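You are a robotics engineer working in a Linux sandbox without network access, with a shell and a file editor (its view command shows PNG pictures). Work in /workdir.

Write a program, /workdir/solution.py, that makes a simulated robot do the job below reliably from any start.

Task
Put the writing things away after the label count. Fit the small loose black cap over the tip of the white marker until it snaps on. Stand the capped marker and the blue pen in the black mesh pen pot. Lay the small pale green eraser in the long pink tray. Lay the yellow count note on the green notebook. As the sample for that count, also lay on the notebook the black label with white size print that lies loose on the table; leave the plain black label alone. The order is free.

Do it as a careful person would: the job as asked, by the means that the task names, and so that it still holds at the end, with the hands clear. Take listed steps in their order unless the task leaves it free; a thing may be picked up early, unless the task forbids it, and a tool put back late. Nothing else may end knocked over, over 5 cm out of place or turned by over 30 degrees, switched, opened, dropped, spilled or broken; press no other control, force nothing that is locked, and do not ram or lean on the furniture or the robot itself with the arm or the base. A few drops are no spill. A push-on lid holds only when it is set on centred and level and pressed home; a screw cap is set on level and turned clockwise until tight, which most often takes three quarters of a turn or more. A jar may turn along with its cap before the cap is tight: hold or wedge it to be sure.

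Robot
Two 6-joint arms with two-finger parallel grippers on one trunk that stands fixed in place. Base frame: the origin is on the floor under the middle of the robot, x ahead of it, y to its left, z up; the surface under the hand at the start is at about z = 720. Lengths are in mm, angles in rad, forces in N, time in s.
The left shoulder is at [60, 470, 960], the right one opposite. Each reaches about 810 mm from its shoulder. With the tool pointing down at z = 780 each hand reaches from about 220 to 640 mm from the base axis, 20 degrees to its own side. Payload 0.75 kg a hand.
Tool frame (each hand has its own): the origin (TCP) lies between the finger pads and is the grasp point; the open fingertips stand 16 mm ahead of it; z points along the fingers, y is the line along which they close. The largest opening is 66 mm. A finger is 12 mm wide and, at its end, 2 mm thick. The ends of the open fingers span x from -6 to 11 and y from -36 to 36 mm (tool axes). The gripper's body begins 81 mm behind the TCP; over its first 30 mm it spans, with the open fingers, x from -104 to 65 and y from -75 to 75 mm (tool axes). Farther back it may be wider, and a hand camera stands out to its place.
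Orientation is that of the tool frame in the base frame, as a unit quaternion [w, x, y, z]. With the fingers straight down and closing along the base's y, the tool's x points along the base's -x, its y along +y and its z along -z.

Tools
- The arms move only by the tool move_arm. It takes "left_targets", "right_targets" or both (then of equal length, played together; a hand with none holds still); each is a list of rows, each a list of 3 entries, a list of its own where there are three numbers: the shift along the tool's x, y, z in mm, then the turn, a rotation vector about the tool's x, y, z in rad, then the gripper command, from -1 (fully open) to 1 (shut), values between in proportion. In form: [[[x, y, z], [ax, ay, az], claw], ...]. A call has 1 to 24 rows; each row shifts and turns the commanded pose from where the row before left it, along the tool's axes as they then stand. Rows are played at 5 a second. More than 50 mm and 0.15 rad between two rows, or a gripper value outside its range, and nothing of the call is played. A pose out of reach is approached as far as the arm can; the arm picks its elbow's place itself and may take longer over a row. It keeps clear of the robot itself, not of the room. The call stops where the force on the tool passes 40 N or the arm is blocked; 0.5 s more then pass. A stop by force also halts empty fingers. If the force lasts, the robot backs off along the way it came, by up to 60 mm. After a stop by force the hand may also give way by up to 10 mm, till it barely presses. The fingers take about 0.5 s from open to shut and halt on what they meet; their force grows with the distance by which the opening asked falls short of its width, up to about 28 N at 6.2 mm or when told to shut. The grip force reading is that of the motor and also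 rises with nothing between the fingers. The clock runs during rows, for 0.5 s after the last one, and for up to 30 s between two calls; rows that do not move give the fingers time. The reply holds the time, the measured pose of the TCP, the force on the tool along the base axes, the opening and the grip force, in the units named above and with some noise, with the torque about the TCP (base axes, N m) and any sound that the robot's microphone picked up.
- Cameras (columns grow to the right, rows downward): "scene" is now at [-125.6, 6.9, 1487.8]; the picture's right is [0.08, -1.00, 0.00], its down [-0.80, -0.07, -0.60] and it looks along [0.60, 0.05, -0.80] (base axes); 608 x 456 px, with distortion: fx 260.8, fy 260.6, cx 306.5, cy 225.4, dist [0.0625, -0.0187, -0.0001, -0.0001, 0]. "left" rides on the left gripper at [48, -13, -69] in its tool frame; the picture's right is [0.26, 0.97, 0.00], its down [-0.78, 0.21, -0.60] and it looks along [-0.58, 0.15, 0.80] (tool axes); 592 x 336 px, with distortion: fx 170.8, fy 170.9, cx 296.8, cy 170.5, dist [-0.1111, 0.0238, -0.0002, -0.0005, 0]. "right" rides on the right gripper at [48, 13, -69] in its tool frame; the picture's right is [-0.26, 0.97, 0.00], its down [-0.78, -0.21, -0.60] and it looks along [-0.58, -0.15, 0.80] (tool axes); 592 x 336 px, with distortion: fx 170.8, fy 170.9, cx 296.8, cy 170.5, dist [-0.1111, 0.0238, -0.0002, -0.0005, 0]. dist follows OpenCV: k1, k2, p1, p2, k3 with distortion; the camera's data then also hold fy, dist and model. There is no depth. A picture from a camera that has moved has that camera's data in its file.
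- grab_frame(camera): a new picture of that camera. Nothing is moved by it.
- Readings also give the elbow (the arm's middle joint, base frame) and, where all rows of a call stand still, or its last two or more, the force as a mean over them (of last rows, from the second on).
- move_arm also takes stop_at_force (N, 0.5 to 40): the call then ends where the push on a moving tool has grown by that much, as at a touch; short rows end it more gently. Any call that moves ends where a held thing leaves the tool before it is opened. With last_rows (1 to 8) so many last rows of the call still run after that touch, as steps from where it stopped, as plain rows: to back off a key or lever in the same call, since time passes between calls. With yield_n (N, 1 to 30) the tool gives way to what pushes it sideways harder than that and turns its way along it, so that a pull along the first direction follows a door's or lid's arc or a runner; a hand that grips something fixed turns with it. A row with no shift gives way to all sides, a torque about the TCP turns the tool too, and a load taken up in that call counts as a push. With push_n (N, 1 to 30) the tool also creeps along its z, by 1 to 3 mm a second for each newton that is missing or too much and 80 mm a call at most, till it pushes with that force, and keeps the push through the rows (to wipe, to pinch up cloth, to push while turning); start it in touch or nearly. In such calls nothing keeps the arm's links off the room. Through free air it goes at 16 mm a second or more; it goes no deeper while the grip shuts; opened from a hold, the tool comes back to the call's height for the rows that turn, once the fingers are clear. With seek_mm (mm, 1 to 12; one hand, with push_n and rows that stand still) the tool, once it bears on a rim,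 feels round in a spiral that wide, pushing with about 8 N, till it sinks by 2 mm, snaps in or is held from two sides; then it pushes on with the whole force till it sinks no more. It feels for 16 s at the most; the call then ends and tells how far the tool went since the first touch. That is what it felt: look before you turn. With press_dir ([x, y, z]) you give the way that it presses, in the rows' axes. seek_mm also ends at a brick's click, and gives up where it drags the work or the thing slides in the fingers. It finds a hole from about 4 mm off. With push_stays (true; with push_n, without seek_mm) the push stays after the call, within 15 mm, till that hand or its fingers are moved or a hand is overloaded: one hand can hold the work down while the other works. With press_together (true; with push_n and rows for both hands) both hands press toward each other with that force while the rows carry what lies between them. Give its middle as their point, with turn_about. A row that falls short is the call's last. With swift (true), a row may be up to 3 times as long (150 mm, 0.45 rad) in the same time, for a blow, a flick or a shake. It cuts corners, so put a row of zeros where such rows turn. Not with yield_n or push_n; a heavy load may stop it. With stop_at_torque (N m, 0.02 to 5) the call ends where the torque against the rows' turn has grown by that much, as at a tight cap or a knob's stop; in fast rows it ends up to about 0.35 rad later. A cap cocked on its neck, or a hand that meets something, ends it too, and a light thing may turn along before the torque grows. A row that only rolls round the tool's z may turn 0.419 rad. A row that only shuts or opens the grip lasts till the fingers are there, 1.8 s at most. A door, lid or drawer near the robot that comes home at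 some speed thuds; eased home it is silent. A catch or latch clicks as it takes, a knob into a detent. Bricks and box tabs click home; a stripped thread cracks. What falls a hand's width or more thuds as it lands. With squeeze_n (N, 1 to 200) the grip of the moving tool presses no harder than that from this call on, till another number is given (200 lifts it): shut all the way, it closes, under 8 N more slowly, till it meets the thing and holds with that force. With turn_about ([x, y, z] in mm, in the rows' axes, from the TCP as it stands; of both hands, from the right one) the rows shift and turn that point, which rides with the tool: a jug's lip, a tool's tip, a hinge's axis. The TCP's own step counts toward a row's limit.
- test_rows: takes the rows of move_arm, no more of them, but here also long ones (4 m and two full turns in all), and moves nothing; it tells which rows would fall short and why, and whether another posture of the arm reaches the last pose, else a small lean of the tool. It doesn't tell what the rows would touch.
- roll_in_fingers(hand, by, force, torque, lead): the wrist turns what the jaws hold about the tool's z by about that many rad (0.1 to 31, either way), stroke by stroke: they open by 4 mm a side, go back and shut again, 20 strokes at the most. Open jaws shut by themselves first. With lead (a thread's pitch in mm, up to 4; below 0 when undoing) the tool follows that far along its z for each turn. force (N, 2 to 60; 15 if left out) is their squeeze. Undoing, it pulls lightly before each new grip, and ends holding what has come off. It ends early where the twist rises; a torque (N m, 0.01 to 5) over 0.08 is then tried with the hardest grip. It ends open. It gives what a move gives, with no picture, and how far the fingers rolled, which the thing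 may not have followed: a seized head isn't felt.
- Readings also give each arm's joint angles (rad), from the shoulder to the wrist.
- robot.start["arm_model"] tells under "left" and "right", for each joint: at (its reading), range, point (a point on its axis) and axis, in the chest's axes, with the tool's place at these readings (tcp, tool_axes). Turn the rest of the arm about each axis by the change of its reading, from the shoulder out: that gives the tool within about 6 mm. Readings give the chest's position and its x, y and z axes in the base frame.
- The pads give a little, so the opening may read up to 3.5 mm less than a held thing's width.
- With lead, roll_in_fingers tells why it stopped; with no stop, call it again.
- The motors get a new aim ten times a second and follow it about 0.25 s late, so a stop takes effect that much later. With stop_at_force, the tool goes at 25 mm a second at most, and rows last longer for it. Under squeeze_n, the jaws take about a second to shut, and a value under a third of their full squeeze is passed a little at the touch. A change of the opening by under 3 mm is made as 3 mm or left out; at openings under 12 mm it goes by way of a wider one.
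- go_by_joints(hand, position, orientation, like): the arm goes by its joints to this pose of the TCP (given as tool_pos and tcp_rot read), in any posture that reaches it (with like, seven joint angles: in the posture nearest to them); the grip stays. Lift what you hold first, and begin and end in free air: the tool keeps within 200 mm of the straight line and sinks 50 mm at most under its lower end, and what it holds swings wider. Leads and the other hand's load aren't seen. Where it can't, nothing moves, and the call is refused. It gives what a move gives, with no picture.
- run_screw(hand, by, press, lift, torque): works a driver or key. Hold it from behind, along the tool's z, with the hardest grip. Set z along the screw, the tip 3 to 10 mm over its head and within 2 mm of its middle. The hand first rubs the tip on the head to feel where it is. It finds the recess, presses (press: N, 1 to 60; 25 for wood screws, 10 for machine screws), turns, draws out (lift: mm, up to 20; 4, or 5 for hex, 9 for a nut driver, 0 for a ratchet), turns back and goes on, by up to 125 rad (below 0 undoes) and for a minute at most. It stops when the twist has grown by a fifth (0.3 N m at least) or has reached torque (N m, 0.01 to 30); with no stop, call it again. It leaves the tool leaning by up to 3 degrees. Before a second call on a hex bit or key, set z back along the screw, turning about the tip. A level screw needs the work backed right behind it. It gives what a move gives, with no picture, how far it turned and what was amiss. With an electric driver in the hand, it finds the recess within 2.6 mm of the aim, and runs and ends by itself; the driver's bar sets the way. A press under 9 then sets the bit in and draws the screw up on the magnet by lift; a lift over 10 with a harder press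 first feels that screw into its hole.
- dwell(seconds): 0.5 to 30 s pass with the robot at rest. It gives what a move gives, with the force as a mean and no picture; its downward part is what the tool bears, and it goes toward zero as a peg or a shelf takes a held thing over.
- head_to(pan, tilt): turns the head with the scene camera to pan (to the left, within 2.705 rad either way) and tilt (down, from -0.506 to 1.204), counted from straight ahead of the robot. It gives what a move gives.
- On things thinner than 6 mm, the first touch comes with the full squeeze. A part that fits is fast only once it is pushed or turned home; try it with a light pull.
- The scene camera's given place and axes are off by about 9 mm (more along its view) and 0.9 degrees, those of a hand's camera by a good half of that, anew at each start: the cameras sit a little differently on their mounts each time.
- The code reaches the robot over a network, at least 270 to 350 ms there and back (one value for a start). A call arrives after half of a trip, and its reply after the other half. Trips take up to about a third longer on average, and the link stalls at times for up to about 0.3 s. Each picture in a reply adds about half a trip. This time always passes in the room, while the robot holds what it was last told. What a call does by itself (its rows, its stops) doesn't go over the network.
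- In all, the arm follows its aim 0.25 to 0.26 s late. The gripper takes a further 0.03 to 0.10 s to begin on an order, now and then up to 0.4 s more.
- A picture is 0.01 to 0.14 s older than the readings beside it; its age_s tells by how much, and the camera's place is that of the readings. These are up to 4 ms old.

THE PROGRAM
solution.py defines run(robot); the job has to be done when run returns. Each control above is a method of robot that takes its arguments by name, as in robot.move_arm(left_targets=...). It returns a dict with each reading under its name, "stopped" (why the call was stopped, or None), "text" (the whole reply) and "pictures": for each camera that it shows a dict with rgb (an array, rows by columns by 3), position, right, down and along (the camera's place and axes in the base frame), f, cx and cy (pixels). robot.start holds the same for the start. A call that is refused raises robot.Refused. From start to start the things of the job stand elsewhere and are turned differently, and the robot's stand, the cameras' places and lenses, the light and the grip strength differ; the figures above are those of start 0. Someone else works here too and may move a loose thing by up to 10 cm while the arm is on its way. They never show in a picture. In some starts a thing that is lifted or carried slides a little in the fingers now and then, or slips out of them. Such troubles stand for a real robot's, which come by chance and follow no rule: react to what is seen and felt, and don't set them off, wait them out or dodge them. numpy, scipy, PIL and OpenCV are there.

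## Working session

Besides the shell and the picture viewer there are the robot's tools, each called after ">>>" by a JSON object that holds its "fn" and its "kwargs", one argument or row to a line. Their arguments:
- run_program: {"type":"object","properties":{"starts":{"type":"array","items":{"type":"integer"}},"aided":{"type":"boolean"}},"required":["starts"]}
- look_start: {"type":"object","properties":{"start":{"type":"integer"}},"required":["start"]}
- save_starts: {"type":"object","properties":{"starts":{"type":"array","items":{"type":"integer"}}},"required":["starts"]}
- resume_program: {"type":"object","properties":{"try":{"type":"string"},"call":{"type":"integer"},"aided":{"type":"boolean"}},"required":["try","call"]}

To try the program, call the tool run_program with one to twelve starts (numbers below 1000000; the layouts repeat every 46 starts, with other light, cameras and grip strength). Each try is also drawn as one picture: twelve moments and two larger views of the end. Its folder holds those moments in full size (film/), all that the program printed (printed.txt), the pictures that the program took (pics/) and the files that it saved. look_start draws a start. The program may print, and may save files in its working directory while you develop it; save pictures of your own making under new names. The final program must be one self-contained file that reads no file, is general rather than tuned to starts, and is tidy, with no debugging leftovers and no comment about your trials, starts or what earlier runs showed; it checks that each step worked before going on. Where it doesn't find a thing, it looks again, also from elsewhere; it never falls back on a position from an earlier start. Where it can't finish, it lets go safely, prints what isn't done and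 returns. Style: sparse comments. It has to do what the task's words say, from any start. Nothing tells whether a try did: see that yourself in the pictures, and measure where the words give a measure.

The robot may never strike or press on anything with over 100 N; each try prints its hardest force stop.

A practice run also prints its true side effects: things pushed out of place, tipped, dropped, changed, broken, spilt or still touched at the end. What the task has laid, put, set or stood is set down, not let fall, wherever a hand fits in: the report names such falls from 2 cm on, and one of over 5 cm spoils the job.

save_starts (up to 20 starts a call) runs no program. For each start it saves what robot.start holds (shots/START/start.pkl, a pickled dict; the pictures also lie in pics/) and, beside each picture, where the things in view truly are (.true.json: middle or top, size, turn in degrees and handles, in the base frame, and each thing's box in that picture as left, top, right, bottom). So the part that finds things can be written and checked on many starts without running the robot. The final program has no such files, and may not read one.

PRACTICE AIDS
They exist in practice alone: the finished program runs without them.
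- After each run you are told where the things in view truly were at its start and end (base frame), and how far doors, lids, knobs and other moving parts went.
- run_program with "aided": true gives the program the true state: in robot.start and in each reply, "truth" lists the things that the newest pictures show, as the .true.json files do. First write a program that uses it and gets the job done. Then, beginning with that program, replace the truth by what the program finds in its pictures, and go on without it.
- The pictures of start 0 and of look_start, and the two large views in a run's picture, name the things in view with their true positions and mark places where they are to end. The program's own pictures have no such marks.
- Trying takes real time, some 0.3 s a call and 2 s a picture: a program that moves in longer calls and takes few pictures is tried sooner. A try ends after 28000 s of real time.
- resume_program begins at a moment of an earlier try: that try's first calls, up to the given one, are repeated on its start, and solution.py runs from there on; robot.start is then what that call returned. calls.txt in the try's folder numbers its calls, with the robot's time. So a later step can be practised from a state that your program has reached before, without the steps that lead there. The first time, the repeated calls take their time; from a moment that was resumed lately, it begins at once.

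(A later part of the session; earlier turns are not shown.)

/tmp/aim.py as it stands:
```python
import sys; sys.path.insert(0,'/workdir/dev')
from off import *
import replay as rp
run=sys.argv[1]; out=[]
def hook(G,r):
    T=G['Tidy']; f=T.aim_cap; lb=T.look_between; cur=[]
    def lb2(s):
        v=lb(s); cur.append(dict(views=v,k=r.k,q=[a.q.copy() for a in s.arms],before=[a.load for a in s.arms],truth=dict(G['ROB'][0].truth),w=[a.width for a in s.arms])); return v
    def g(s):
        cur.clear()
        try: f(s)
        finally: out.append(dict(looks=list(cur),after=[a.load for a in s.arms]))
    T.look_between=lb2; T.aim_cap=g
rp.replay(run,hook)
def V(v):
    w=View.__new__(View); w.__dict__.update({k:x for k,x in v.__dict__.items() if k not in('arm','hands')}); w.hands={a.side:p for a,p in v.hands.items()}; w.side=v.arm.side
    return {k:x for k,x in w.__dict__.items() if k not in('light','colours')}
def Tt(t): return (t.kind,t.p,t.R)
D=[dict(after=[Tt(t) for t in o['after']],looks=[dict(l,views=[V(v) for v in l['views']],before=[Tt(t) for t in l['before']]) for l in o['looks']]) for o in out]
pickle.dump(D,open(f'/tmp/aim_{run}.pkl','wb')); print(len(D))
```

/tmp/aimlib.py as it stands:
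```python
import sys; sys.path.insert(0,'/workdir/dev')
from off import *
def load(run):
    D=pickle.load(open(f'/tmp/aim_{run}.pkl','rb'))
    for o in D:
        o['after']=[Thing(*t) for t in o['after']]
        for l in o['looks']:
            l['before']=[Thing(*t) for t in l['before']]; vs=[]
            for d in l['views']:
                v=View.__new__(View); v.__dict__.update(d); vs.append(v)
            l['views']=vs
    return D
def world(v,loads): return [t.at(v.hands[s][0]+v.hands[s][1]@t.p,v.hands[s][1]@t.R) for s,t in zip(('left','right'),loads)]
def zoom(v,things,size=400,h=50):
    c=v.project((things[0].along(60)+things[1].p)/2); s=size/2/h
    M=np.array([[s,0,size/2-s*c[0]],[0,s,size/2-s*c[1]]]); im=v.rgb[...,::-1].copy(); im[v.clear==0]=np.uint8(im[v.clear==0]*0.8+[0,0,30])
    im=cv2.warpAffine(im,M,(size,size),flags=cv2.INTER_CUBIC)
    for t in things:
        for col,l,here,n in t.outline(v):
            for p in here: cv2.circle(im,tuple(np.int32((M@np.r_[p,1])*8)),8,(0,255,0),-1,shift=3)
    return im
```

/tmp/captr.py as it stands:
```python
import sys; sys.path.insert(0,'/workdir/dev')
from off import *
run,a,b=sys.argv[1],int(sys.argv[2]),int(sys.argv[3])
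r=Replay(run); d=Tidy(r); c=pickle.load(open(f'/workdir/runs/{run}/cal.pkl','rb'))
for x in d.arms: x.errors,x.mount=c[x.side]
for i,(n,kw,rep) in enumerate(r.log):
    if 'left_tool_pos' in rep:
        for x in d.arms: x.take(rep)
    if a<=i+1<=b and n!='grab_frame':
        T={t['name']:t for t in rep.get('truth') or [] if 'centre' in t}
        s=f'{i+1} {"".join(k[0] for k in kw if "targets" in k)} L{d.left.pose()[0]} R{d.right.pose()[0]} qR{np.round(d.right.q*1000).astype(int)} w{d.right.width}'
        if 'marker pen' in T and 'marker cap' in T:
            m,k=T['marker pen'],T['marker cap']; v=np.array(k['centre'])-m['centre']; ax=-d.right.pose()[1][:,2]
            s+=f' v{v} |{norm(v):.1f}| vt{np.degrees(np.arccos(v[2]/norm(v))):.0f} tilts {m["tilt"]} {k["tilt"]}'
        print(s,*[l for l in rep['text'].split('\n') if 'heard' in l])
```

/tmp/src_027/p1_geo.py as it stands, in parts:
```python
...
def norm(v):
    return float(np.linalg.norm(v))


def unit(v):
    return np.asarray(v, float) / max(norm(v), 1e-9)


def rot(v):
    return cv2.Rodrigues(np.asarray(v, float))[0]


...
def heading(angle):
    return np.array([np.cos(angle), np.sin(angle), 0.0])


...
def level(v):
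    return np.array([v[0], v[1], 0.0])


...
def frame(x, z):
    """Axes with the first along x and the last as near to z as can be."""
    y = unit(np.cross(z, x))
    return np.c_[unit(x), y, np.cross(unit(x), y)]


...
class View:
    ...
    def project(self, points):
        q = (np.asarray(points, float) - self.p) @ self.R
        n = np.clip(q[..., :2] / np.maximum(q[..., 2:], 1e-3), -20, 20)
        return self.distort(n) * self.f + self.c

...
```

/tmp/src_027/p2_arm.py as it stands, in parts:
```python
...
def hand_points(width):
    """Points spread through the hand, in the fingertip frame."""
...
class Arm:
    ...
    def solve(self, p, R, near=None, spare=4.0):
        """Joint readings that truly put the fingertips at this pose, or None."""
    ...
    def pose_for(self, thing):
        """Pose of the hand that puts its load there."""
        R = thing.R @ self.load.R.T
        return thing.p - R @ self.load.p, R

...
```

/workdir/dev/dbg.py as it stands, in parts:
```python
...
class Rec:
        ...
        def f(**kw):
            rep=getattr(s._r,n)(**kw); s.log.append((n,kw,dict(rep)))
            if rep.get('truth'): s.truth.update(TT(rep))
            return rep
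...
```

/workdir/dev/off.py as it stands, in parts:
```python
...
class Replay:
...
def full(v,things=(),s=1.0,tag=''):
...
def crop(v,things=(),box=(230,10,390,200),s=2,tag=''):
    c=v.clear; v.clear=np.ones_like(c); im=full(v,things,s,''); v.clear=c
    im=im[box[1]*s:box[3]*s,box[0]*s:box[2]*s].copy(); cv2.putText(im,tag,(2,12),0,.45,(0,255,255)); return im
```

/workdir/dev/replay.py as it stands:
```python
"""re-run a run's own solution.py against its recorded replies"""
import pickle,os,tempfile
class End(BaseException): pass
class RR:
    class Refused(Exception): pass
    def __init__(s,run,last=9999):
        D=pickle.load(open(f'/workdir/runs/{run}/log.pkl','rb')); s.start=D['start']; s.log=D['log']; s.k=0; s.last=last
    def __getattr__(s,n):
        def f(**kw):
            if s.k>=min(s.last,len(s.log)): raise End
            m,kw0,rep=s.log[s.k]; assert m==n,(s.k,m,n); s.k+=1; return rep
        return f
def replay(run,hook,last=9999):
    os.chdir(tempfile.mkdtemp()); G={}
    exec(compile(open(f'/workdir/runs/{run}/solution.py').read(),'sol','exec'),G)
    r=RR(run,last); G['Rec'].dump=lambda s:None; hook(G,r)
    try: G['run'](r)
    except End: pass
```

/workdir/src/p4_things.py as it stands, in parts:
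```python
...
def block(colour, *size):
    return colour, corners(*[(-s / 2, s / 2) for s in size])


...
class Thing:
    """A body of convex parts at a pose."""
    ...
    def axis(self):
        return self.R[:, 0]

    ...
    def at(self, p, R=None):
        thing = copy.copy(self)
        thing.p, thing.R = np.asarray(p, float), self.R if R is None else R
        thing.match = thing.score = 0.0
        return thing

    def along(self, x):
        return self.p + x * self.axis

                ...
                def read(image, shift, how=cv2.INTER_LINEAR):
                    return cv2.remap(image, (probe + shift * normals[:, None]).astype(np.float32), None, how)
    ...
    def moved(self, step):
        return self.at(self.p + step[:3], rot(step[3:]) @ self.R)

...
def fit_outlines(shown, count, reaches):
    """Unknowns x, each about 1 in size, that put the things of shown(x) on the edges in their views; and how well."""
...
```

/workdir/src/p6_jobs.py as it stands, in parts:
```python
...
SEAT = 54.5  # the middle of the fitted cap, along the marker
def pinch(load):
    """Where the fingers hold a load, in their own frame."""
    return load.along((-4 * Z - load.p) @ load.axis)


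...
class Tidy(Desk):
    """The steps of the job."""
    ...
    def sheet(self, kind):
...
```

View /workdir/dev/v/a.png

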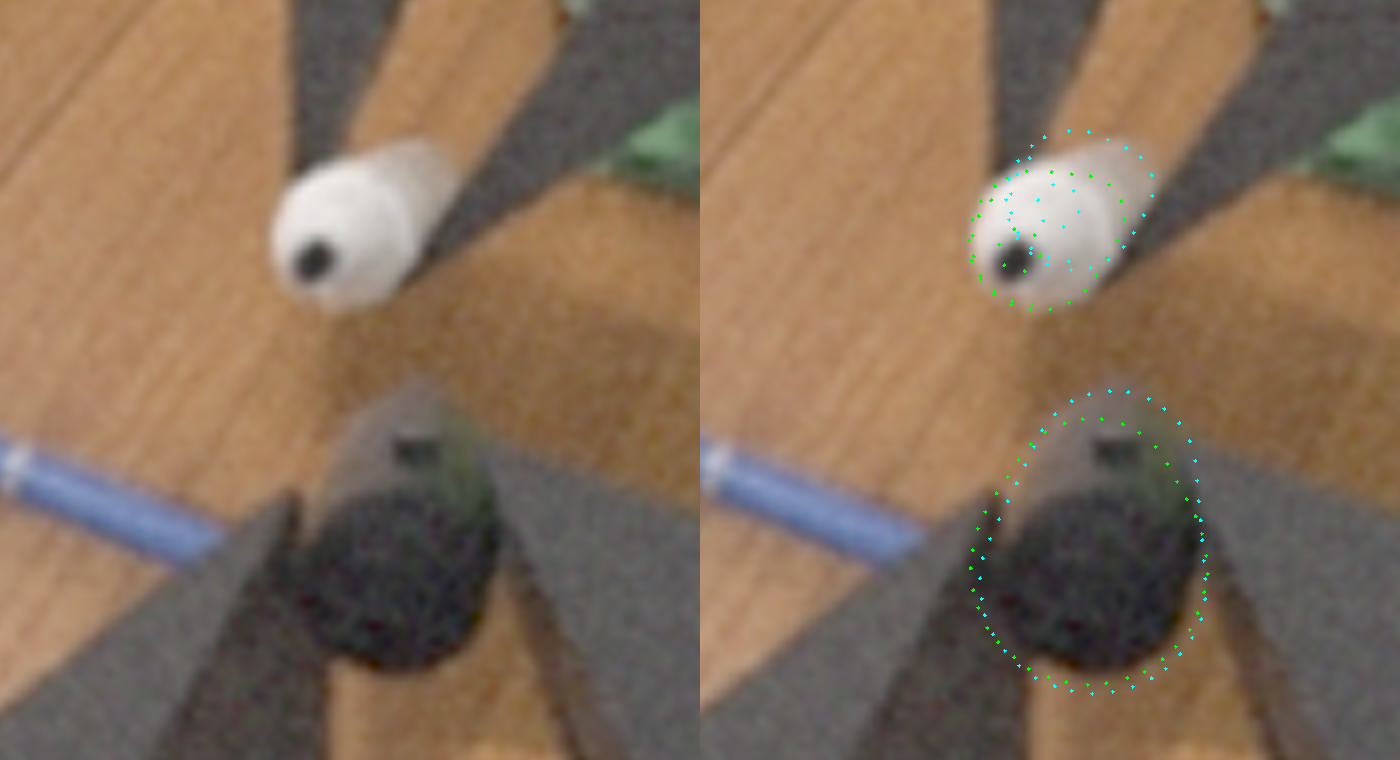

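```bash
cd /workdir; python3 - <<'E'
s=open('/tmp/aim.py').read()
s=s.replace("    T.look_between=lb2;","""    me=T.meet; pre=[None]
    def me2(s,*a):
        pre[0]=Tt(s.left.load); return me(s,*a)
    T.meet=me2; hook.pre=pre
    T.look_between=lb2;""").replace("out.append(dict(looks","out.append(dict(pre=hook.pre[0],looks").replace("D=[dict(after","D=[dict(pre=o['pre'],after").replace("def Tt(t): return (t.kind,t.p,t.R)\n","").replace("def hook","def Tt(t): return (t.kind,t.p,t.R)\ndef hook")
open('/tmp/aim.py','w').write(s)
E
for s in 028_start{0,1,4,9,11,16} 027_start{0,9}; do python3 /tmp/aim.py $s >/dev/null; done
cat > /tmp/a5.py <<'E'
exec(open('/tmp/aimlib.py').read())
def pl(load,sh,tu):
    turns=np.diag(tu); return np.block([[np.diag(sh), np.zeros((3, 3))], [np.cross(turns, load.p - pinch(load)), turns]])
def joint(loads0,views,s=1,cy=1,my=1,G=0.1,own=True):
    F=[s*pl(loads0[0],(3,.4*my,3),(.025,.12,.025*my)),s*pl(loads0[1],(3,.4*cy,3),(.025*cy,.12,.025*cy))]
    def loads(x): return [l.moved(x[6*i:6*i+6]@F[i]) for i,l in enumerate(loads0)]
    def shown(x):
        L=loads(x); out=[]
        for v in views:
            for sd,l in zip(('left','right'),L):
                if not own and sd==v.side=='right': continue
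                p,R=v.hands[sd]; sh=0 if sd==v.side else 4*s*x[12:15]*(1 if sd=='left' else -1); g=1+G*s*x[15+(sd=='left')]
                out.append((v,l.at(p+R@l.p+sh,R@l.R*[1,g,g])))
        return out
    x,m=fit_outlines(shown,17,(9,6,4,2.5))
    return loads(x),4*s*x[12:15],m,shown(x)
def err(l,loads,d=0):
    v=l['views'][0]; m,cp=world(v,loads); m=m.at(m.p+d); T=l['truth']; tm,tc=T['marker pen'],T['marker cap']
    def ax(t,tilt): a=np.radians(tilt); return unit(level(t.axis))*np.sin(a)+Z*np.cos(a)
    F=frame(m.axis,Z)
    est=(cp.along(-16.5)-m.along(64.5))@F; tru=(np.array(tc['centre'])-16.5*ax(cp,tc['tilt'])-tm['centre']-64.5*ax(m,tm['tilt']))@F
    return np.r_[tru-est,np.array([tm['tilt'],tc['tilt']])-np.degrees(np.arccos([m.axis[2],cp.axis[2]]))]
CASES=[(r,i,o) for r in ['028_start%d'%s for s in(0,1,4,9,11,16)]+['027_start0','027_start9'] for i,o in enumerate(load(r)) if (i<2 or r=='027_start9')]
def test(grasp=False,**k):
    E=[]
    for r,i,o in CASES:
        views=[v for l in o['looks'] for v in l['views']]; b=list(o['looks'][0]['before'])
        if grasp: b[0]=Thing(*o['pre'])
        L,d,m,sh=joint(b,views,**k); E.append(np.r_[err(o['looks'][-1],L,d),m])
    E=np.array(E); print(grasp,k,'rms',np.sqrt((E**2).mean(0)).round(2).tolist()); print('   n',E[:,2]); print('   y',E[:,1],flush=True); return E
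if __name__=='__main__':
    print([f'{r[2]}s{r[9:]}.{i}' for r,i,o in CASES])
    test(); test(s=.3); test(s=.15); test(s=.3,cy=.1); test(s=.3,cy=.1,my=.3); test(True,s=.3,cy=.1,my=.3); test(s=.3,cy=.1,own=False); test(s=1,cy=.01)
E
OMP_NUM_THREADS=1 python3 /tmp/a5.py
```

```text
['8s0.0', '8s0.1', '8s1.0', '8s1.1', '8s4.0', '8s4.1', '8s9.0', '8s9.1', '8s11.0', '8s11.1', '8s16.0', '8s16.1', '7s0.0', '7s9.0', '7s9.1', '7s9.2', '7s9.3', '7s9.4', '7s9.5', '7s9.6', '7s9.7', '7s9.8']
False {} rms [1.33, 1.07, 2.44, 2.16, 2.15, 0.83]
   n [ 5.1  6.2  1.5  5.5 -0.4  1.4  0.   1.1 -1.  -0.2  3.9 -0.8  1.6  1.5 -1.  -1.4  0.3  0.1  0.6 -1.   1.6  1.4]
   y [-1.  -0.4  1.5  1.8  0.8  1.   0.8  1.8  1.1  1.1  0.1  1.2  0.6 -0.3  0.6  0.  -0.1 -0.8  1.   2.3 -0.5 -1.1]
False {'s': 0.3} rms [1.68, 1.27, 2.43, 2.8, 1.49, 0.82]
   n [ 1.2  3.4  2.5  6.6  0.5  1.4 -0.2  1.1 -0.9  0.2  4.7  4.7  2.2  1.8 -0.5 -1.1  0.8  0.5  0.6 -0.9  2.   1.7]
   y [-0.2 -0.4  1.8  1.8  0.9  0.7  1.3  2.4  1.5  1.3  0.3  1.8  0.7 -0.2  0.1 -0.3 -0.1 -0.8  0.9  2.5 -0.7 -2. ]
False {'s': 0.15} rms [1.67, 1.23, 3.61, 3.1, 1.36, 0.78]
   n [ 2.7  6.5  7.1  7.1  0.7  1.8 -0.2  1.5 -0.6  0.7  4.6  5.   4.8  6.9 -0.1 -0.9  1.   0.9  0.7 -1.1  2.3  1.8]
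   y [-0.2 -0.4  1.4  1.5  0.9  0.6  1.3  2.   1.4  1.3  0.7  1.8  0.7  0.1 -0.1 -0.4  0.2 -1.2  0.8  2.5 -0.9 -2.3]
False {'s': 0.3, 'cy': 0.1} rms [1.69, 1.29, 2.46, 2.8, 1.5, 0.82]
   n [ 1.1  3.5  2.5  6.7  0.5  1.3 -0.4  1.4 -0.9  0.2  4.8  4.7  2.2  1.7 -0.5 -1.1  1.   0.5  0.5 -1.2  2.   1.7]
   y [-0.2 -0.5  1.8  1.8  0.9  0.6  1.4  2.2  1.5  1.3  0.3  1.9  0.7 -0.2  0.1 -0.3 -0.2 -0.8  0.8  2.6 -0.7 -2.2]
False {'s': 0.3, 'cy': 0.1, 'my': 0.3} rms [1.66, 1.31, 2.9, 3.12, 1.49, 0.8]
   n [ 2.1  6.8  3.4  7.   0.7  1.7 -0.4  1.3 -0.6  0.3  4.5  5.   2.6  2.3 -0.3 -0.9  1.   0.7  0.6 -0.9  2.2  1.8]
   y [-0.2 -0.4  1.8  1.8  0.9 -0.1  1.4  2.3  1.5  1.4  0.3  1.9  0.7 -0.2 -0.  -0.5 -0.  -1.2  0.8  2.6 -0.8 -2.3]
True {'s': 0.3, 'cy': 0.1, 'my': 0.3} rms [1.45, 1.6, 2.67, 3.18, 1.55, 0.81]
   n [ 0.7  5.1  1.5 10.3  0.4  1.6 -0.4  0.5 -1.1  0.1 -0.   0.5  1.4  1.3 -0.9 -1.6  0.7  0.2  0.3 -1.8  2.   1.7]
   y [-0.  -0.8  1.7  4.2  0.7  0.5  1.3  3.2  1.3  2.2  0.   1.3  1.  -0.2  0.2 -0.1 -0.2 -0.8  0.7  2.7 -0.7 -2.1]
False {'s': 0.3, 'cy': 0.1, 'own': False} rms [1.56, 1.29, 2.26, 2.59, 1.31, 0.83]
   n [ 0.8  3.4  2.4  6.7  0.6  1.6 -0.1  1.7 -0.8  0.2  1.1  3.9  1.9  2.2 -0.6 -1.4  0.9  0.7  0.8 -2.6  2.   1.7]
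   y [-0.2 -0.8  1.2  1.4  0.8  0.3  0.8  2.3  0.4  1.4  0.5  2.3  0.6 -0.2  0.3 -0.6 -0.2 -2.1  0.3  3.  -0.5 -2. ]
False {'s': 1, 'cy': 0.01} rms [1.43, 1.19, 2.17, 1.9, 1.69, 0.83]
   n [ 2.1  4.8  1.5  6.   0.4  1.  -0.7  1.3 -1.   0.1  4.2 -0.9  0.9  1.8 -0.7 -1.3  0.8  0.3  0.3 -1.8  1.7  1.6]
   y [-1.1 -0.6  1.5  1.7  0.8  0.7  1.   1.6  1.3  1.   0.1  0.7  0.5 -0.3  0.3 -0.1 -0.6 -0.7  1.1  3.  -0.7 -2.1]
```

```bash
cd /workdir; cat > /tmp/a6.py <<'E'
s=open('/tmp/a5.py').read(); exec(s[:s.index("if __name__")])
ims=[]
for r,i,o in CASES:
    if (r[9:],i) in(('1',1),('16',0),('0',1),('16',1)) and r[2]=='8':
        views=[v for l in o['looks'] for v in l['views']]; b=list(o['looks'][0]['before'])
        L,d,m,sh=joint(b,views,s=.3,cy=.1); print(r,i,err(o['looks'][-1],L,d),d,'pre',o['pre'][1],o['pre'][2][:,0]*100,'before',b[0].p,b[0].axis*100,'after',L[0].p,L[0].axis*100)
        v=sh[4][0]
        ims+=[cv2.resize(crop(v,[sh[4][1],sh[5][1]],(200,0,420,220)),(380,380))]+[zoom(sh[j][0],[sh[j][1],sh[j+1][1]],380,42) for j in(2,6)]+[zoom(sh[6][0],[sh[6][1],sh[7][1]],380,42)]
        v=sh[6][0]; c=v.project((sh[6][1].along(60)+sh[7][1].p)/2); s_=380/84; ims[-1]=cv2.warpAffine(v.rgb[...,::-1],np.array([[s_,0,190-s_*c[0]],[0,s_,190-s_*c[1]]]),(380,380),flags=cv2.INTER_CUBIC)
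sheet(ims,4)
E
python3 /tmp/a6.py
```

```text
028_start0 1 [-4.  -0.5  3.5  1.9  4.5] [-0.7 -0.3 -1.4] pre [-12.    1.5   3.8] [ 96.7  -2.9 -25.4] before [-16.6   1.3   1. ] [ 99.   -3.6 -13.7] after [-17.2   1.   -0.8] [99.8 -1.8 -5.8]
028_start1 1 [-0.5  1.8  6.7  3.7  0.8] [ 0.5 -1.  -2.2] pre [-21.7  -1.   -1.3] [97.8 -0.9 20.8] before [-18.7  -0.1  -9.3] [94.3 -2.3 33.2] after [-18.7  -0.   -8.9] [94.1 -2.  33.7]
028_start16 0 [-0.4  0.3  4.8  4.2 -1.1] [ 0.4 -0.9  0. ] pre [-19.4  -0.   -7.2] [94.4 -0.  33. ] before [-19.2  -0.   -8.3] [95.9 -1.4 28.4] after [-19.6   0.1  -8. ] [96.6 -1.8 25.9]
028_start16 1 [-1.3  1.9  4.7 10.8 -2.5] [-0.5 -0.5 -0. ] pre [-19.    1.2  -5.2] [95.3 -0.8 30.4] before [-21.3   0.6  -4. ] [95.  -2.6 31.2] after [-21.2   0.6  -3.3] [94.4 -2.  33.1]
```

View /workdir/dev/v/a.png

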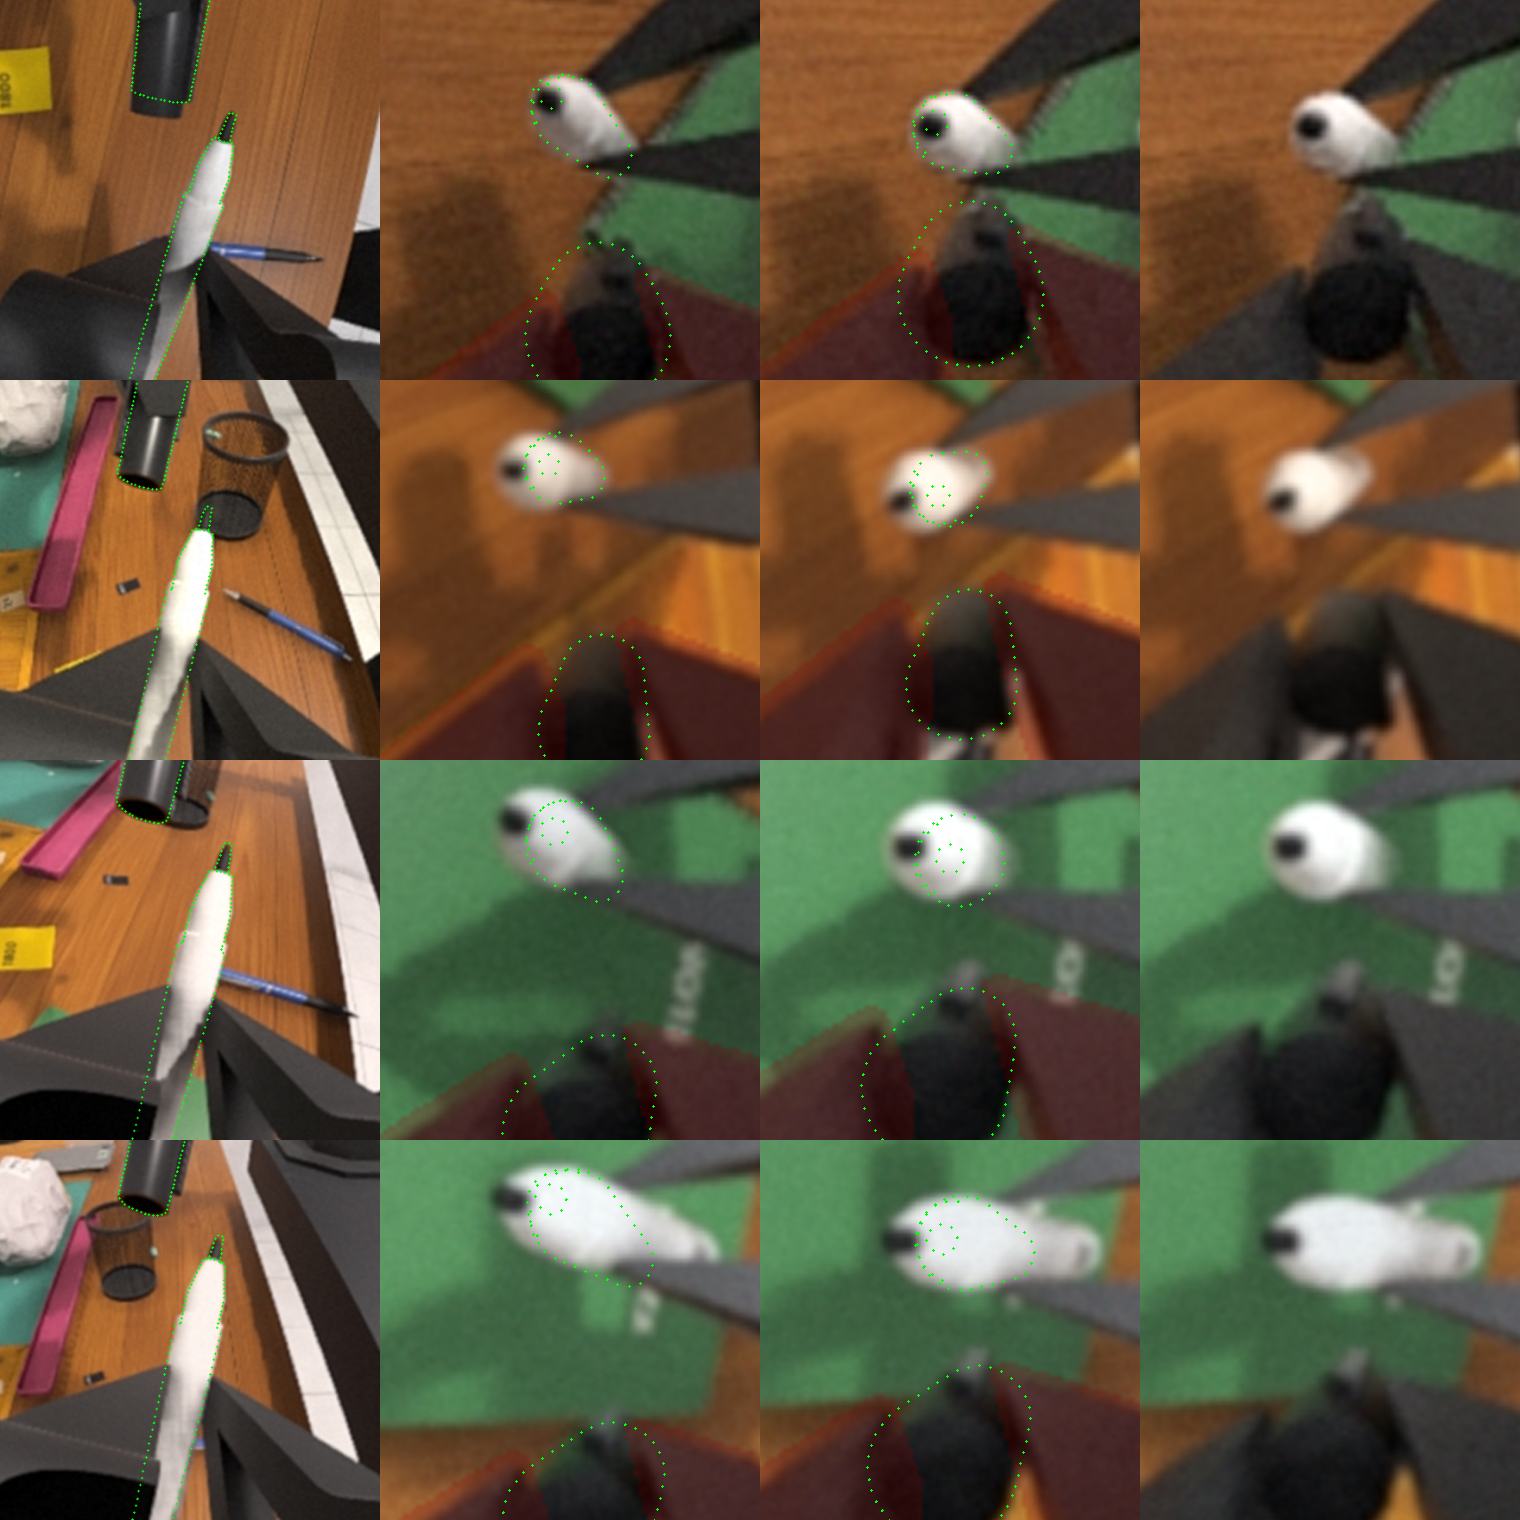

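```bash
cd /workdir; cat > /tmp/a7.py <<'E'
s=open('/tmp/a5.py').read(); exec(s[:s.index("if __name__")])
def variants(load,turns,slides):
    grip=pinch(load)
    return [load.at(grip + rot(turn * Y) @ (load.along(slide) - grip), rot(turn * Y) @ load.R) for turn in turns for slide in slides]
j0=joint
def joint(b,views,**k):
    fits=[j0([m,b[1]],views,**k) for m in variants(b[0],np.linspace(-.24,.24,7),[0])]
    best=max(fits,key=lambda f:f[2])
    fits=[j0([best[0][0],c],views,**k) for c in variants(b[1],(0,-.2,.2),(0,-6,6))]
    return max([best]+fits,key=lambda f:f[2]-0.001*norm(f[0][1].p-b[1].p))
t=time.time()
if sys.argv[1]=='0': test(s=.3,cy=.1); print(time.time()-t); test(s=.5,cy=.05)
else: test(s=.3,cy=.1,own=False); test(s=1,cy=.02)
E
(OMP_NUM_THREADS=1 python3 /tmp/a7.py 0 > /tmp/o0 & OMP_NUM_THREADS=1 python3 /tmp/a7.py 1 > /tmp/o1; wait; cat /tmp/o0 /tmp/o1)
```

```text
False {'s': 0.3, 'cy': 0.1} rms [1.59, 1.34, 1.31, 0.89, 1.64, 0.84]
   n [ 0.9  3.3  1.6  1.2  0.7  0.8 -0.5  1.4 -0.9  0.2  0.1 -1.2  1.6  1.2 -0.6 -1.4  1.   0.3  0.5 -1.6  1.8  1.6]
   y [-0.2 -0.5  1.7  2.2  0.8  1.7  1.1  2.   1.4  1.2  0.  -0.   0.9 -0.3  0.2 -0.1 -0.2 -0.8  0.8  2.7 -0.6 -3. ]
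66.09675073623657
False {'s': 0.5, 'cy': 0.05} rms [1.55, 1.25, 1.22, 0.87, 1.68, 0.84]
   n [ 0.7  3.2  1.4  1.1  0.4  0.8 -0.8  1.3 -1.   0.2 -0.2 -1.1  0.8  1.5 -0.7 -1.4  0.8  0.4  0.4 -1.2  1.7  1.5]
   y [-0.4 -0.4  1.5  2.1  0.8  1.5  0.8  1.7  1.4  1.  -0.8  0.   0.5 -0.3  0.2  0.  -0.6 -0.7  0.9  2.7 -0.6 -2.7]
False {'s': 0.3, 'cy': 0.1, 'own': False} rms [1.19, 1.2, 1.52, 0.88, 1.81, 0.85]
   n [ 0.5  3.3  2.2  1.3  1.   1.5 -0.1  1.6 -0.8  0.2  0.4 -1.5  1.6  1.2 -0.7 -1.8  0.8  0.5  0.9 -3.   1.7  1.7]
   y [-0.3 -0.4  0.9  1.9  0.7  0.4  0.7  2.   0.4  1.2  0.6  1.   0.7 -0.3  0.5 -0.4 -0.2 -2.   0.4  3.1 -0.4 -2. ]
False {'s': 1, 'cy': 0.02} rms [1.37, 1.16, 1.21, 0.88, 1.66, 0.85]
   n [ 0.8  3.1  1.2  1.1  0.4  0.8 -0.5  1.2 -1.   0.1 -0.  -1.1  0.9  1.5 -0.8 -1.4  0.8  0.3  0.4 -1.7  1.6  1.5]
   y [-0.3 -0.4  1.5  2.2  0.7  1.1  1.2  1.5  1.3  0.8 -1.   0.1  0.5 -0.3  0.3 -0.  -0.6 -0.7  1.1  3.  -0.7 -1.4]
```

```bash
cd /workdir; sed -n '/LIES/,$p' runs/028_start11/dbg.txt | cut -c1-190 | grep -v holding; python3 /tmp/captr.py 028_start11 167 207 | cut -c1-170 | awk 'NR<8||NR%4==0'; grep LIES runs/028_start1/dbg.txt; cat > /tmp/a1.py <<'E'
exec(open('/tmp/aimlib.py').read())
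ims=[]
for s,k in ((11,2),(1,2),(1,3),(1,4)):
    D=load(f'028_start{s}')
    for l in D[k]['looks'][1:]:
        for v in l['views']: ims.append(full(v,world(v,D[k]['after']),1.1))
sheet(ims,2)
E
python3 /tmp/a1.py
```

```text
[151|0] LIES {'name': 'marker cap', 'centre': [376.0, -26.0, 726.0], 'size': [14.0, 16.0, 33.0], 'yaw': 5.0, 'tilt': 90, 'foot_top_z': [716.0, 736.0]}
[151|0] FOUND cap [372.7 -30.6 727. ] yaw 96 up 0 m 0.68 true [376.0, -26.0, 726.0]
[151|0] pick right cap
[154|0]  refind 4.21 cap [373.  -26.9 727. ] yaw 93 up 0 m 0.63 true [376.0, -26.0, 726.0]
[156|320]  lowered right p [373.  -26.  723.4] lean 0 w 32.4 g 0.0 F [-13.3 -20.3   6.8] miss [0.  0.9 0.6]
[160|327] picked right p [372.3 -26.7 752. ] lean 0 w 13.2 g 32.7 F [15.4 21.5 -7.9]
[160|327] LEAN [-1.  0.  0.]
[160|327] meet
[166|0]  sight left 0.61 in hand [-17.6   1.8  -0.4] [0.998, -0.04, -0.056] marker [313.3  48.2 850.3] yaw -24 up 7 m 0.00 true [316.0, 55.0, 851.0]
[174|0] both 0.69 [-0.7  0.2  0.8]
[174|0] sight left 0.67 in hand [-18.4   0.9  -3.7] [0.998, -0.008, 0.065] marker [315.3  50.5 850.6] yaw -31 up 5 m 0.00 true [317.0, 54.0, 850.0]
[174|0] sight right 0.68 in hand [ 0.4 -0.1 -0.9] [-1.0, 0.004, 0.021] cap [382.5  -2.9 867.9] yaw -23 up 7 m 0.00 true [383.0, 0.0, 869.0]
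[174|0] both 0.7 [-1.  -0.6  0.5]
[174|0] aimed [-18.8   2.4  -4.8] [99.6  0.3  9.1] [ 0.9 -0.3 -1.6] [-100.    -0.2   -0.2]
[176|0] MISS [-1.2 -1.1  1.8]
[176|0] push_cap_home
[176|0]  in 0 68.82 2.18 False
[177|363]  in 0 63.3 2.51 False
[178|365]  in 0 56.78 1.79 False
[179|366]  in 0 49.55 1.79 False
[180|367]  in 0 49.55 1.53 False
[181|368]  in 0 44.09 1.12 False
[182|370]  in 0 41.41 0.51 False
[183|371]  in 0 39.01 0.18 False
[184|372]  in 0 38.89 0.2 False
[185|373]  in 0 36.44 1.02 False
[186|374]  in 0 35.62 0.96 False
[187|376]  in 0 35.45 1.3 False
[188|377]  in 0 34.42 1.9 False
[189|378]  in 0 33.45 0.89 False
[190|380]  in 0 33.64 0.41 False
[191|381]  in 0 31.16 1.11 False
[192|382]  in 0 30.92 2.79 False
[193|383]  in 0 29.72 0.3 False
[194|385]  in 0 29.29 0.21 False
[195|386]  in 0 29.21 0.33 False
[196|387]  round [31.   1.7  0. ]
[197|388]  round [29.1  2.2 -1.5]
[198|390]  round [31.   1.1  0.7]
[199|391]  round [33.3  3.1  1.6]
[200|392]  round [33.1  1.6  2.6]
[201|394]  round [30.8 -0.7  1.6]
[202|395]  round [29.8 -2.1  1.4]
[203|396]  round [28.9 -1.8 -0.2]
[204|397]  round [28.  -1.4 -1.8]
[205|399]  round [28.2 -1.8 -1.8]
[206|400]  round [28.6 -0.7 -3.2]
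[207|401]  round [29.6  0.7 -3. ]
[207|401]  !! push_cap_home Trouble the right hand can't reach
[207|401] FAIL the right hand can't reach
167 r L[331.2  40.4 849.5] R[443.2 -24.3 905. ] qR[  745   450  1852  2178   379 -1070] w13.2 v[126. -76.  55.] |157.1| vt70 tilts 85 99
168 r L[331.2  40.4 849.4] R[438.6  -6.4 865.3] qR[  809   541  1806  2372   297 -1162] w13.2 v[121. -58.  15.] |135.0| vt84 tilts 85 97
169 r L[331.3  40.3 849.3] R[392.5 -12.2 881.1] qR[  888   425  1963  2672   307 -1408] w13.2 v[ 75. -64.  32.] |103.7| vt72 tilts 85 97
172 r L[331.4  40.2 849.2] R[383.2  -2.6 867.7] qR[  918   459  1950  2730   305 -1463] w13.2 v[ 65. -54.  18.] |86.4| vt78 tilts 85 97
175 r L[331.5  40.2 849. ] R[420.3 -14.9 862.1] qR[  881   501  1913  2964   309 -1588] w13.2 v[102. -66.  13.] |122.2| vt84 tilts 85 94
177 lr L[331.4  40.  849.3] R[416.3 -10.8 862.7] qR[  897   501  1912  3018   309 -1630] w13.2 v[ 98. -62.  13.] |116.7| vt84 tilts 85 94
178 lr L[331.4  39.9 849.3] R[411.   -7.3 861.2] qR[  913   502  1911  3054   300 -1653] w13.2 v[ 93. -58.  12.] |110.3| vt84 tilts 85 94
179 lr L[331.2  39.9 849.2] R[404.9  -3.2 860.4] qR[  927   503  1911  3063   298 -1656] w13.2 v[ 87. -54.  11.] |103.0| vt84 tilts 85 94
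183 lr L[330.2  40.2 849.5] R[394.8   2.2 857.9] qR[  948   503  1913  3075   291 -1662] w13.2 v[ 77. -49.   8.] |91.6| vt85 tilts 85 93
187 lr L[330.1  40.  849.3] R[391.4   3.3 856.2] qR[  954   504  1915  3075   288 -1653] w13.2 v[ 74. -48.   7.] |88.5| vt85 tilts 85 93
191 lr L[330.2  40.  848.9] R[387.8   5.6 855.9] qR[  957   505  1918  3044   298 -1621] w13.2 v[ 70. -46.   7.] |84.1| vt85 tilts 85 93
195 lr L[330.1  39.8 849.1] R[386.5   7.2 856.5] qR[  963   506  1919  3063   305 -1642] w13.2 v[ 69. -43.   7.] |81.6| vt85 tilts 85 93
199 lr L[324.9  40.4 851.2] R[386.    7.3 856.6] qR[  963   507  1921  3061   311 -1639] w13.2 v[ 74. -44.   4.] |86.2| vt87 tilts 86 93
203 lr L[331.2  40.2 847.9] R[386.8   7.2 856.9] qR[  964   507  1922  3079   316 -1656] w13.2 v[ 68. -44.   9.] |81.5| vt84 tilts 85 93
207 lr L[329.4  40.6 848.1] R[385.    5.7 853.3] qR[  964   507  1922  3070   297 -1642] w13.2 v[ 68. -45.   4.] |81.6| vt87 tilts 86 93
[133|0] LIES {'name': 'marker cap', 'centre': [321.0, -9.0, 728.0], 'size': [14.0, 16.0, 33.0], 'yaw': -169.0, 'tilt': 90, 'foot_top_z': [717.0, 738.0]}
```

View /workdir/dev/v/a.png

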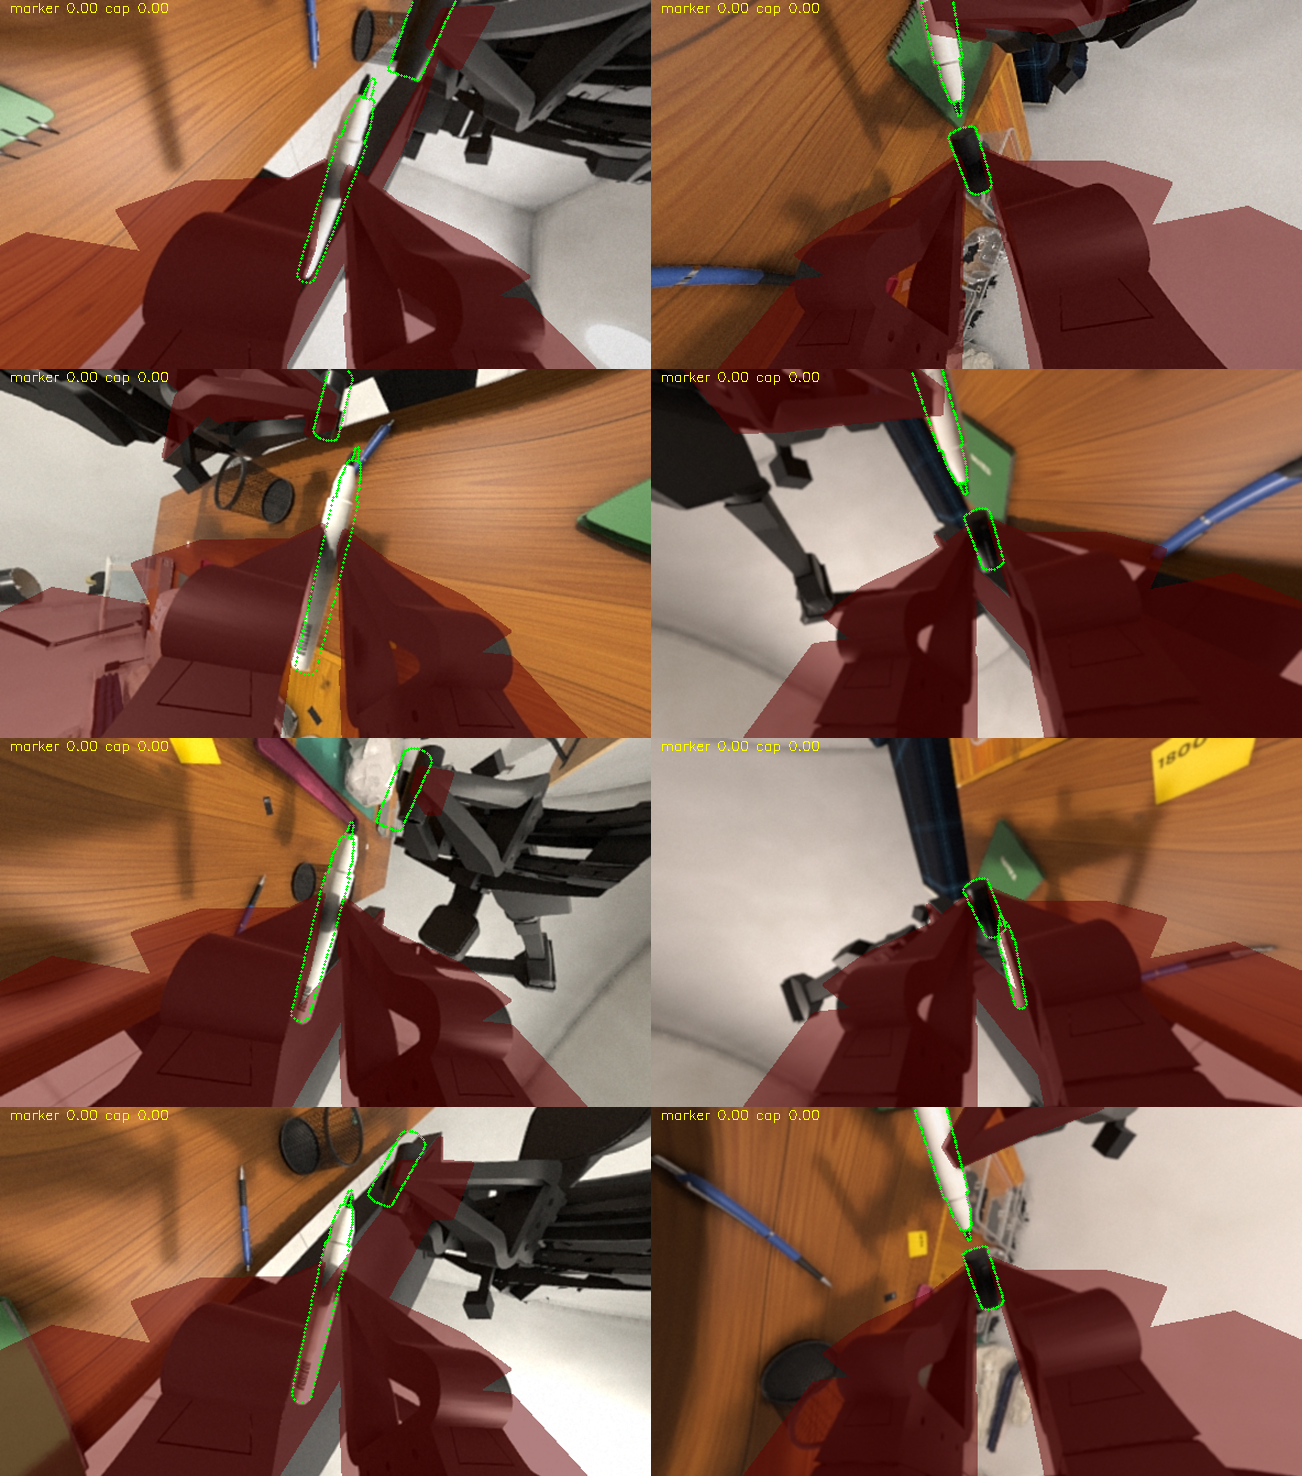

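```bash
cd /workdir; cat > /tmp/g.py <<'E'
import sys; sys.path.insert(0,'/workdir/dev')
from off import *
r=Replay('028_start11'); d=Tidy(r); L,R_=d.arms
L.opening=R_.opening=L.width=R_.width=13
out=[]
for mp in (-0.2,0,0.2):
 for cp in (0,0.5):
  L.load=Thing('marker',[-18.5,0,-5],rot(-mp*Y))
  R_.load=Thing('cap',[3,0,-3],rot(-cp*Y)@rot(np.pi*Z))
  res=[]
  for az,el in itertools.product(range(-180,180,20),(0,15,30)):
    axis=heading(np.radians(az))*np.cos(np.radians(el))+Z*np.sin(np.radians(el)); end=np.array([340,20,860.])
    for lr in np.radians(range(-50,51,10)):
        m=L.load.at(end-64.5*axis,frame(axis,-Z)@rot(lr*X)); p,Rm=L.pose_for(m); q=L.solve(p,Rm)
        if q is None or abs(q[3])>1.8 or q[4]<0.4: continue
        tree=cKDTree(p+hand_points(13)@Rm.T)
        for dr in np.radians((-90,-75,-60,60,75,90)):
            c=R_.load.at(m.along(SEAT),m.R@rot((dr+np.pi)*X)); p2,R2=R_.pose_for(c)
            if R2[2,2]>-0.6: continue
            q2=R_.solve(p2,R2)
            if q2 is None or abs(q2[3])>1.8 or q2[4]<0.4: continue
            gap=tree.query(p2+hand_points(13)@R2.T)[0].min()
            if gap>14: res.append((max(np.degrees(np.arccos(-Rm[2,2])),np.degrees(np.arccos(-R2[2,2]))),az,el,np.degrees(lr),np.degrees(dr),gap,*q[3:],*q2[3:]))
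  print(mp,cp,R_.load.axis,len(res)); print(np.array(sorted(res))[[0,2,4,8,12,18,26]] if len(res)>26 else np.array(sorted(res)))
E
OMP_NUM_THREADS=1 python3 /tmp/g.py
```

```text
-0.2 0 [-1.  0.  0.] 0
[]
-0.2 0.5 [-0.9  0.  -0.5] 8
[[  49.8   40.    30.   -50.   -75.    21.5    1.7    0.4   -0.     0.8    1.5   -0.6]
 [  49.8  140.    30.    50.    75.    21.5   -0.9    1.5   -0.2   -1.3    0.4    0.4]
 [  52.4 -100.    15.    50.    75.    21.5    1.2    0.8    2.5    0.9    1.6    2.8]
 [  52.4 -120.    15.    50.    75.    21.5    1.6    0.5    2.5    1.     1.2    2.8]
 [  52.4  -80.    15.   -50.   -75.    21.5   -0.6    1.8   -2.3   -1.5    0.5   -2.7]
 [  52.4  -20.    15.   -50.   -75.    21.5   -1.2    0.8   -2.5    1.4    0.6   -0.3]
 [  52.4  140.    15.    50.    75.    21.5   -0.9    1.3    0.1   -1.4    0.6    0.3]
 [  52.4    0.    15.   -50.   -75.    21.5   -1.5    0.5   -2.5    1.1    1.    -0.3]]
0 0 [-1.  0.  0.] 0
[]
0 0.5 [-0.9  0.  -0.5] 40
[[  48.  -100.    15.   -40.   -90.    25.4   -0.6    1.8   -2.    -1.1    0.8   -2.9]
 [  48.   -80.    15.   -40.   -90.    25.4   -0.7    1.5   -2.2   -1.3    0.4   -2.9]
 [  48.   140.    15.    40.    90.    25.4   -0.7    1.7   -0.1   -1.2    0.6    0.1]
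 [  48.4  -80.    30.   -40.   -90.    25.4   -0.9    1.3   -1.8   -1.     0.7    2.9]
 [  50.  -100.     0.    50.    90.    25.4    1.3    0.8    2.7    0.9    1.2    2.4]
 [  50.   160.     0.    50.    90.    25.4   -1.     1.     0.3   -1.2    0.5   -0.4]
 [  51.7   40.    30.   -30.   -90.    25.4    0.9    0.9    0.7    0.9    1.5   -0.6]]
0.2 0 [-1.  0.  0.] 31
[[  50.  -100.     0.   -40.   -90.    18.2   -0.5    1.8   -2.2   -0.9    1.3   -2.8]
 [  50.   -60.     0.   -40.   -90.    18.2   -0.8    1.2   -2.5   -1.3    0.6   -2.9]
 [  50.    60.     0.   -40.   -90.    18.2    0.9    0.9    0.2    0.8    1.6   -0.3]
 [  51.  -180.     0.    50.    90.    18.2   -1.1    0.9    0.1    0.8    0.6   -2.9]
 [  51.6   20.    15.   -40.   -90.    18.2    1.5    0.4    0.2    1.3    0.7   -0.7]
 [  56.1   60.    15.   -50.   -90.    18.2    1.2    1.1    0.     0.8    1.3   -0.6]
 [  63.5  -80.    30.   -50.   -90.    18.2   -1.1    1.5   -1.7   -0.8    1.5    2.7]]
0.2 0.5 [-0.9  0.  -0.5] 33
[[  48.  -140.    15.    40.    90.    27.6   -1.4    0.5   -0.2    1.1    0.8    2.9]
 [  48.   -80.    15.   -40.   -90.    27.6   -0.8    1.3   -2.    -1.3    0.4   -2.9]
 [  48.  -160.    15.    40.    90.    27.6   -1.1    0.8   -0.3    1.3    0.4    2.9]
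 [  51.   -80.     0.    50.    90.    27.6    1.2    0.9    2.5    0.8    1.6    2.3]
 [  51.   160.     0.    50.    90.    27.6   -0.9    1.3    0.1   -1.2    0.5   -0.4]
 [  56.1 -160.    15.    50.    75.    27.9   -1.4    0.8    0.1    1.6    0.5    2.7]
 [  63.5 -160.    30.    50.    90.    27.6   -1.5    1.    -0.     0.7    0.8   -2.7]]
```

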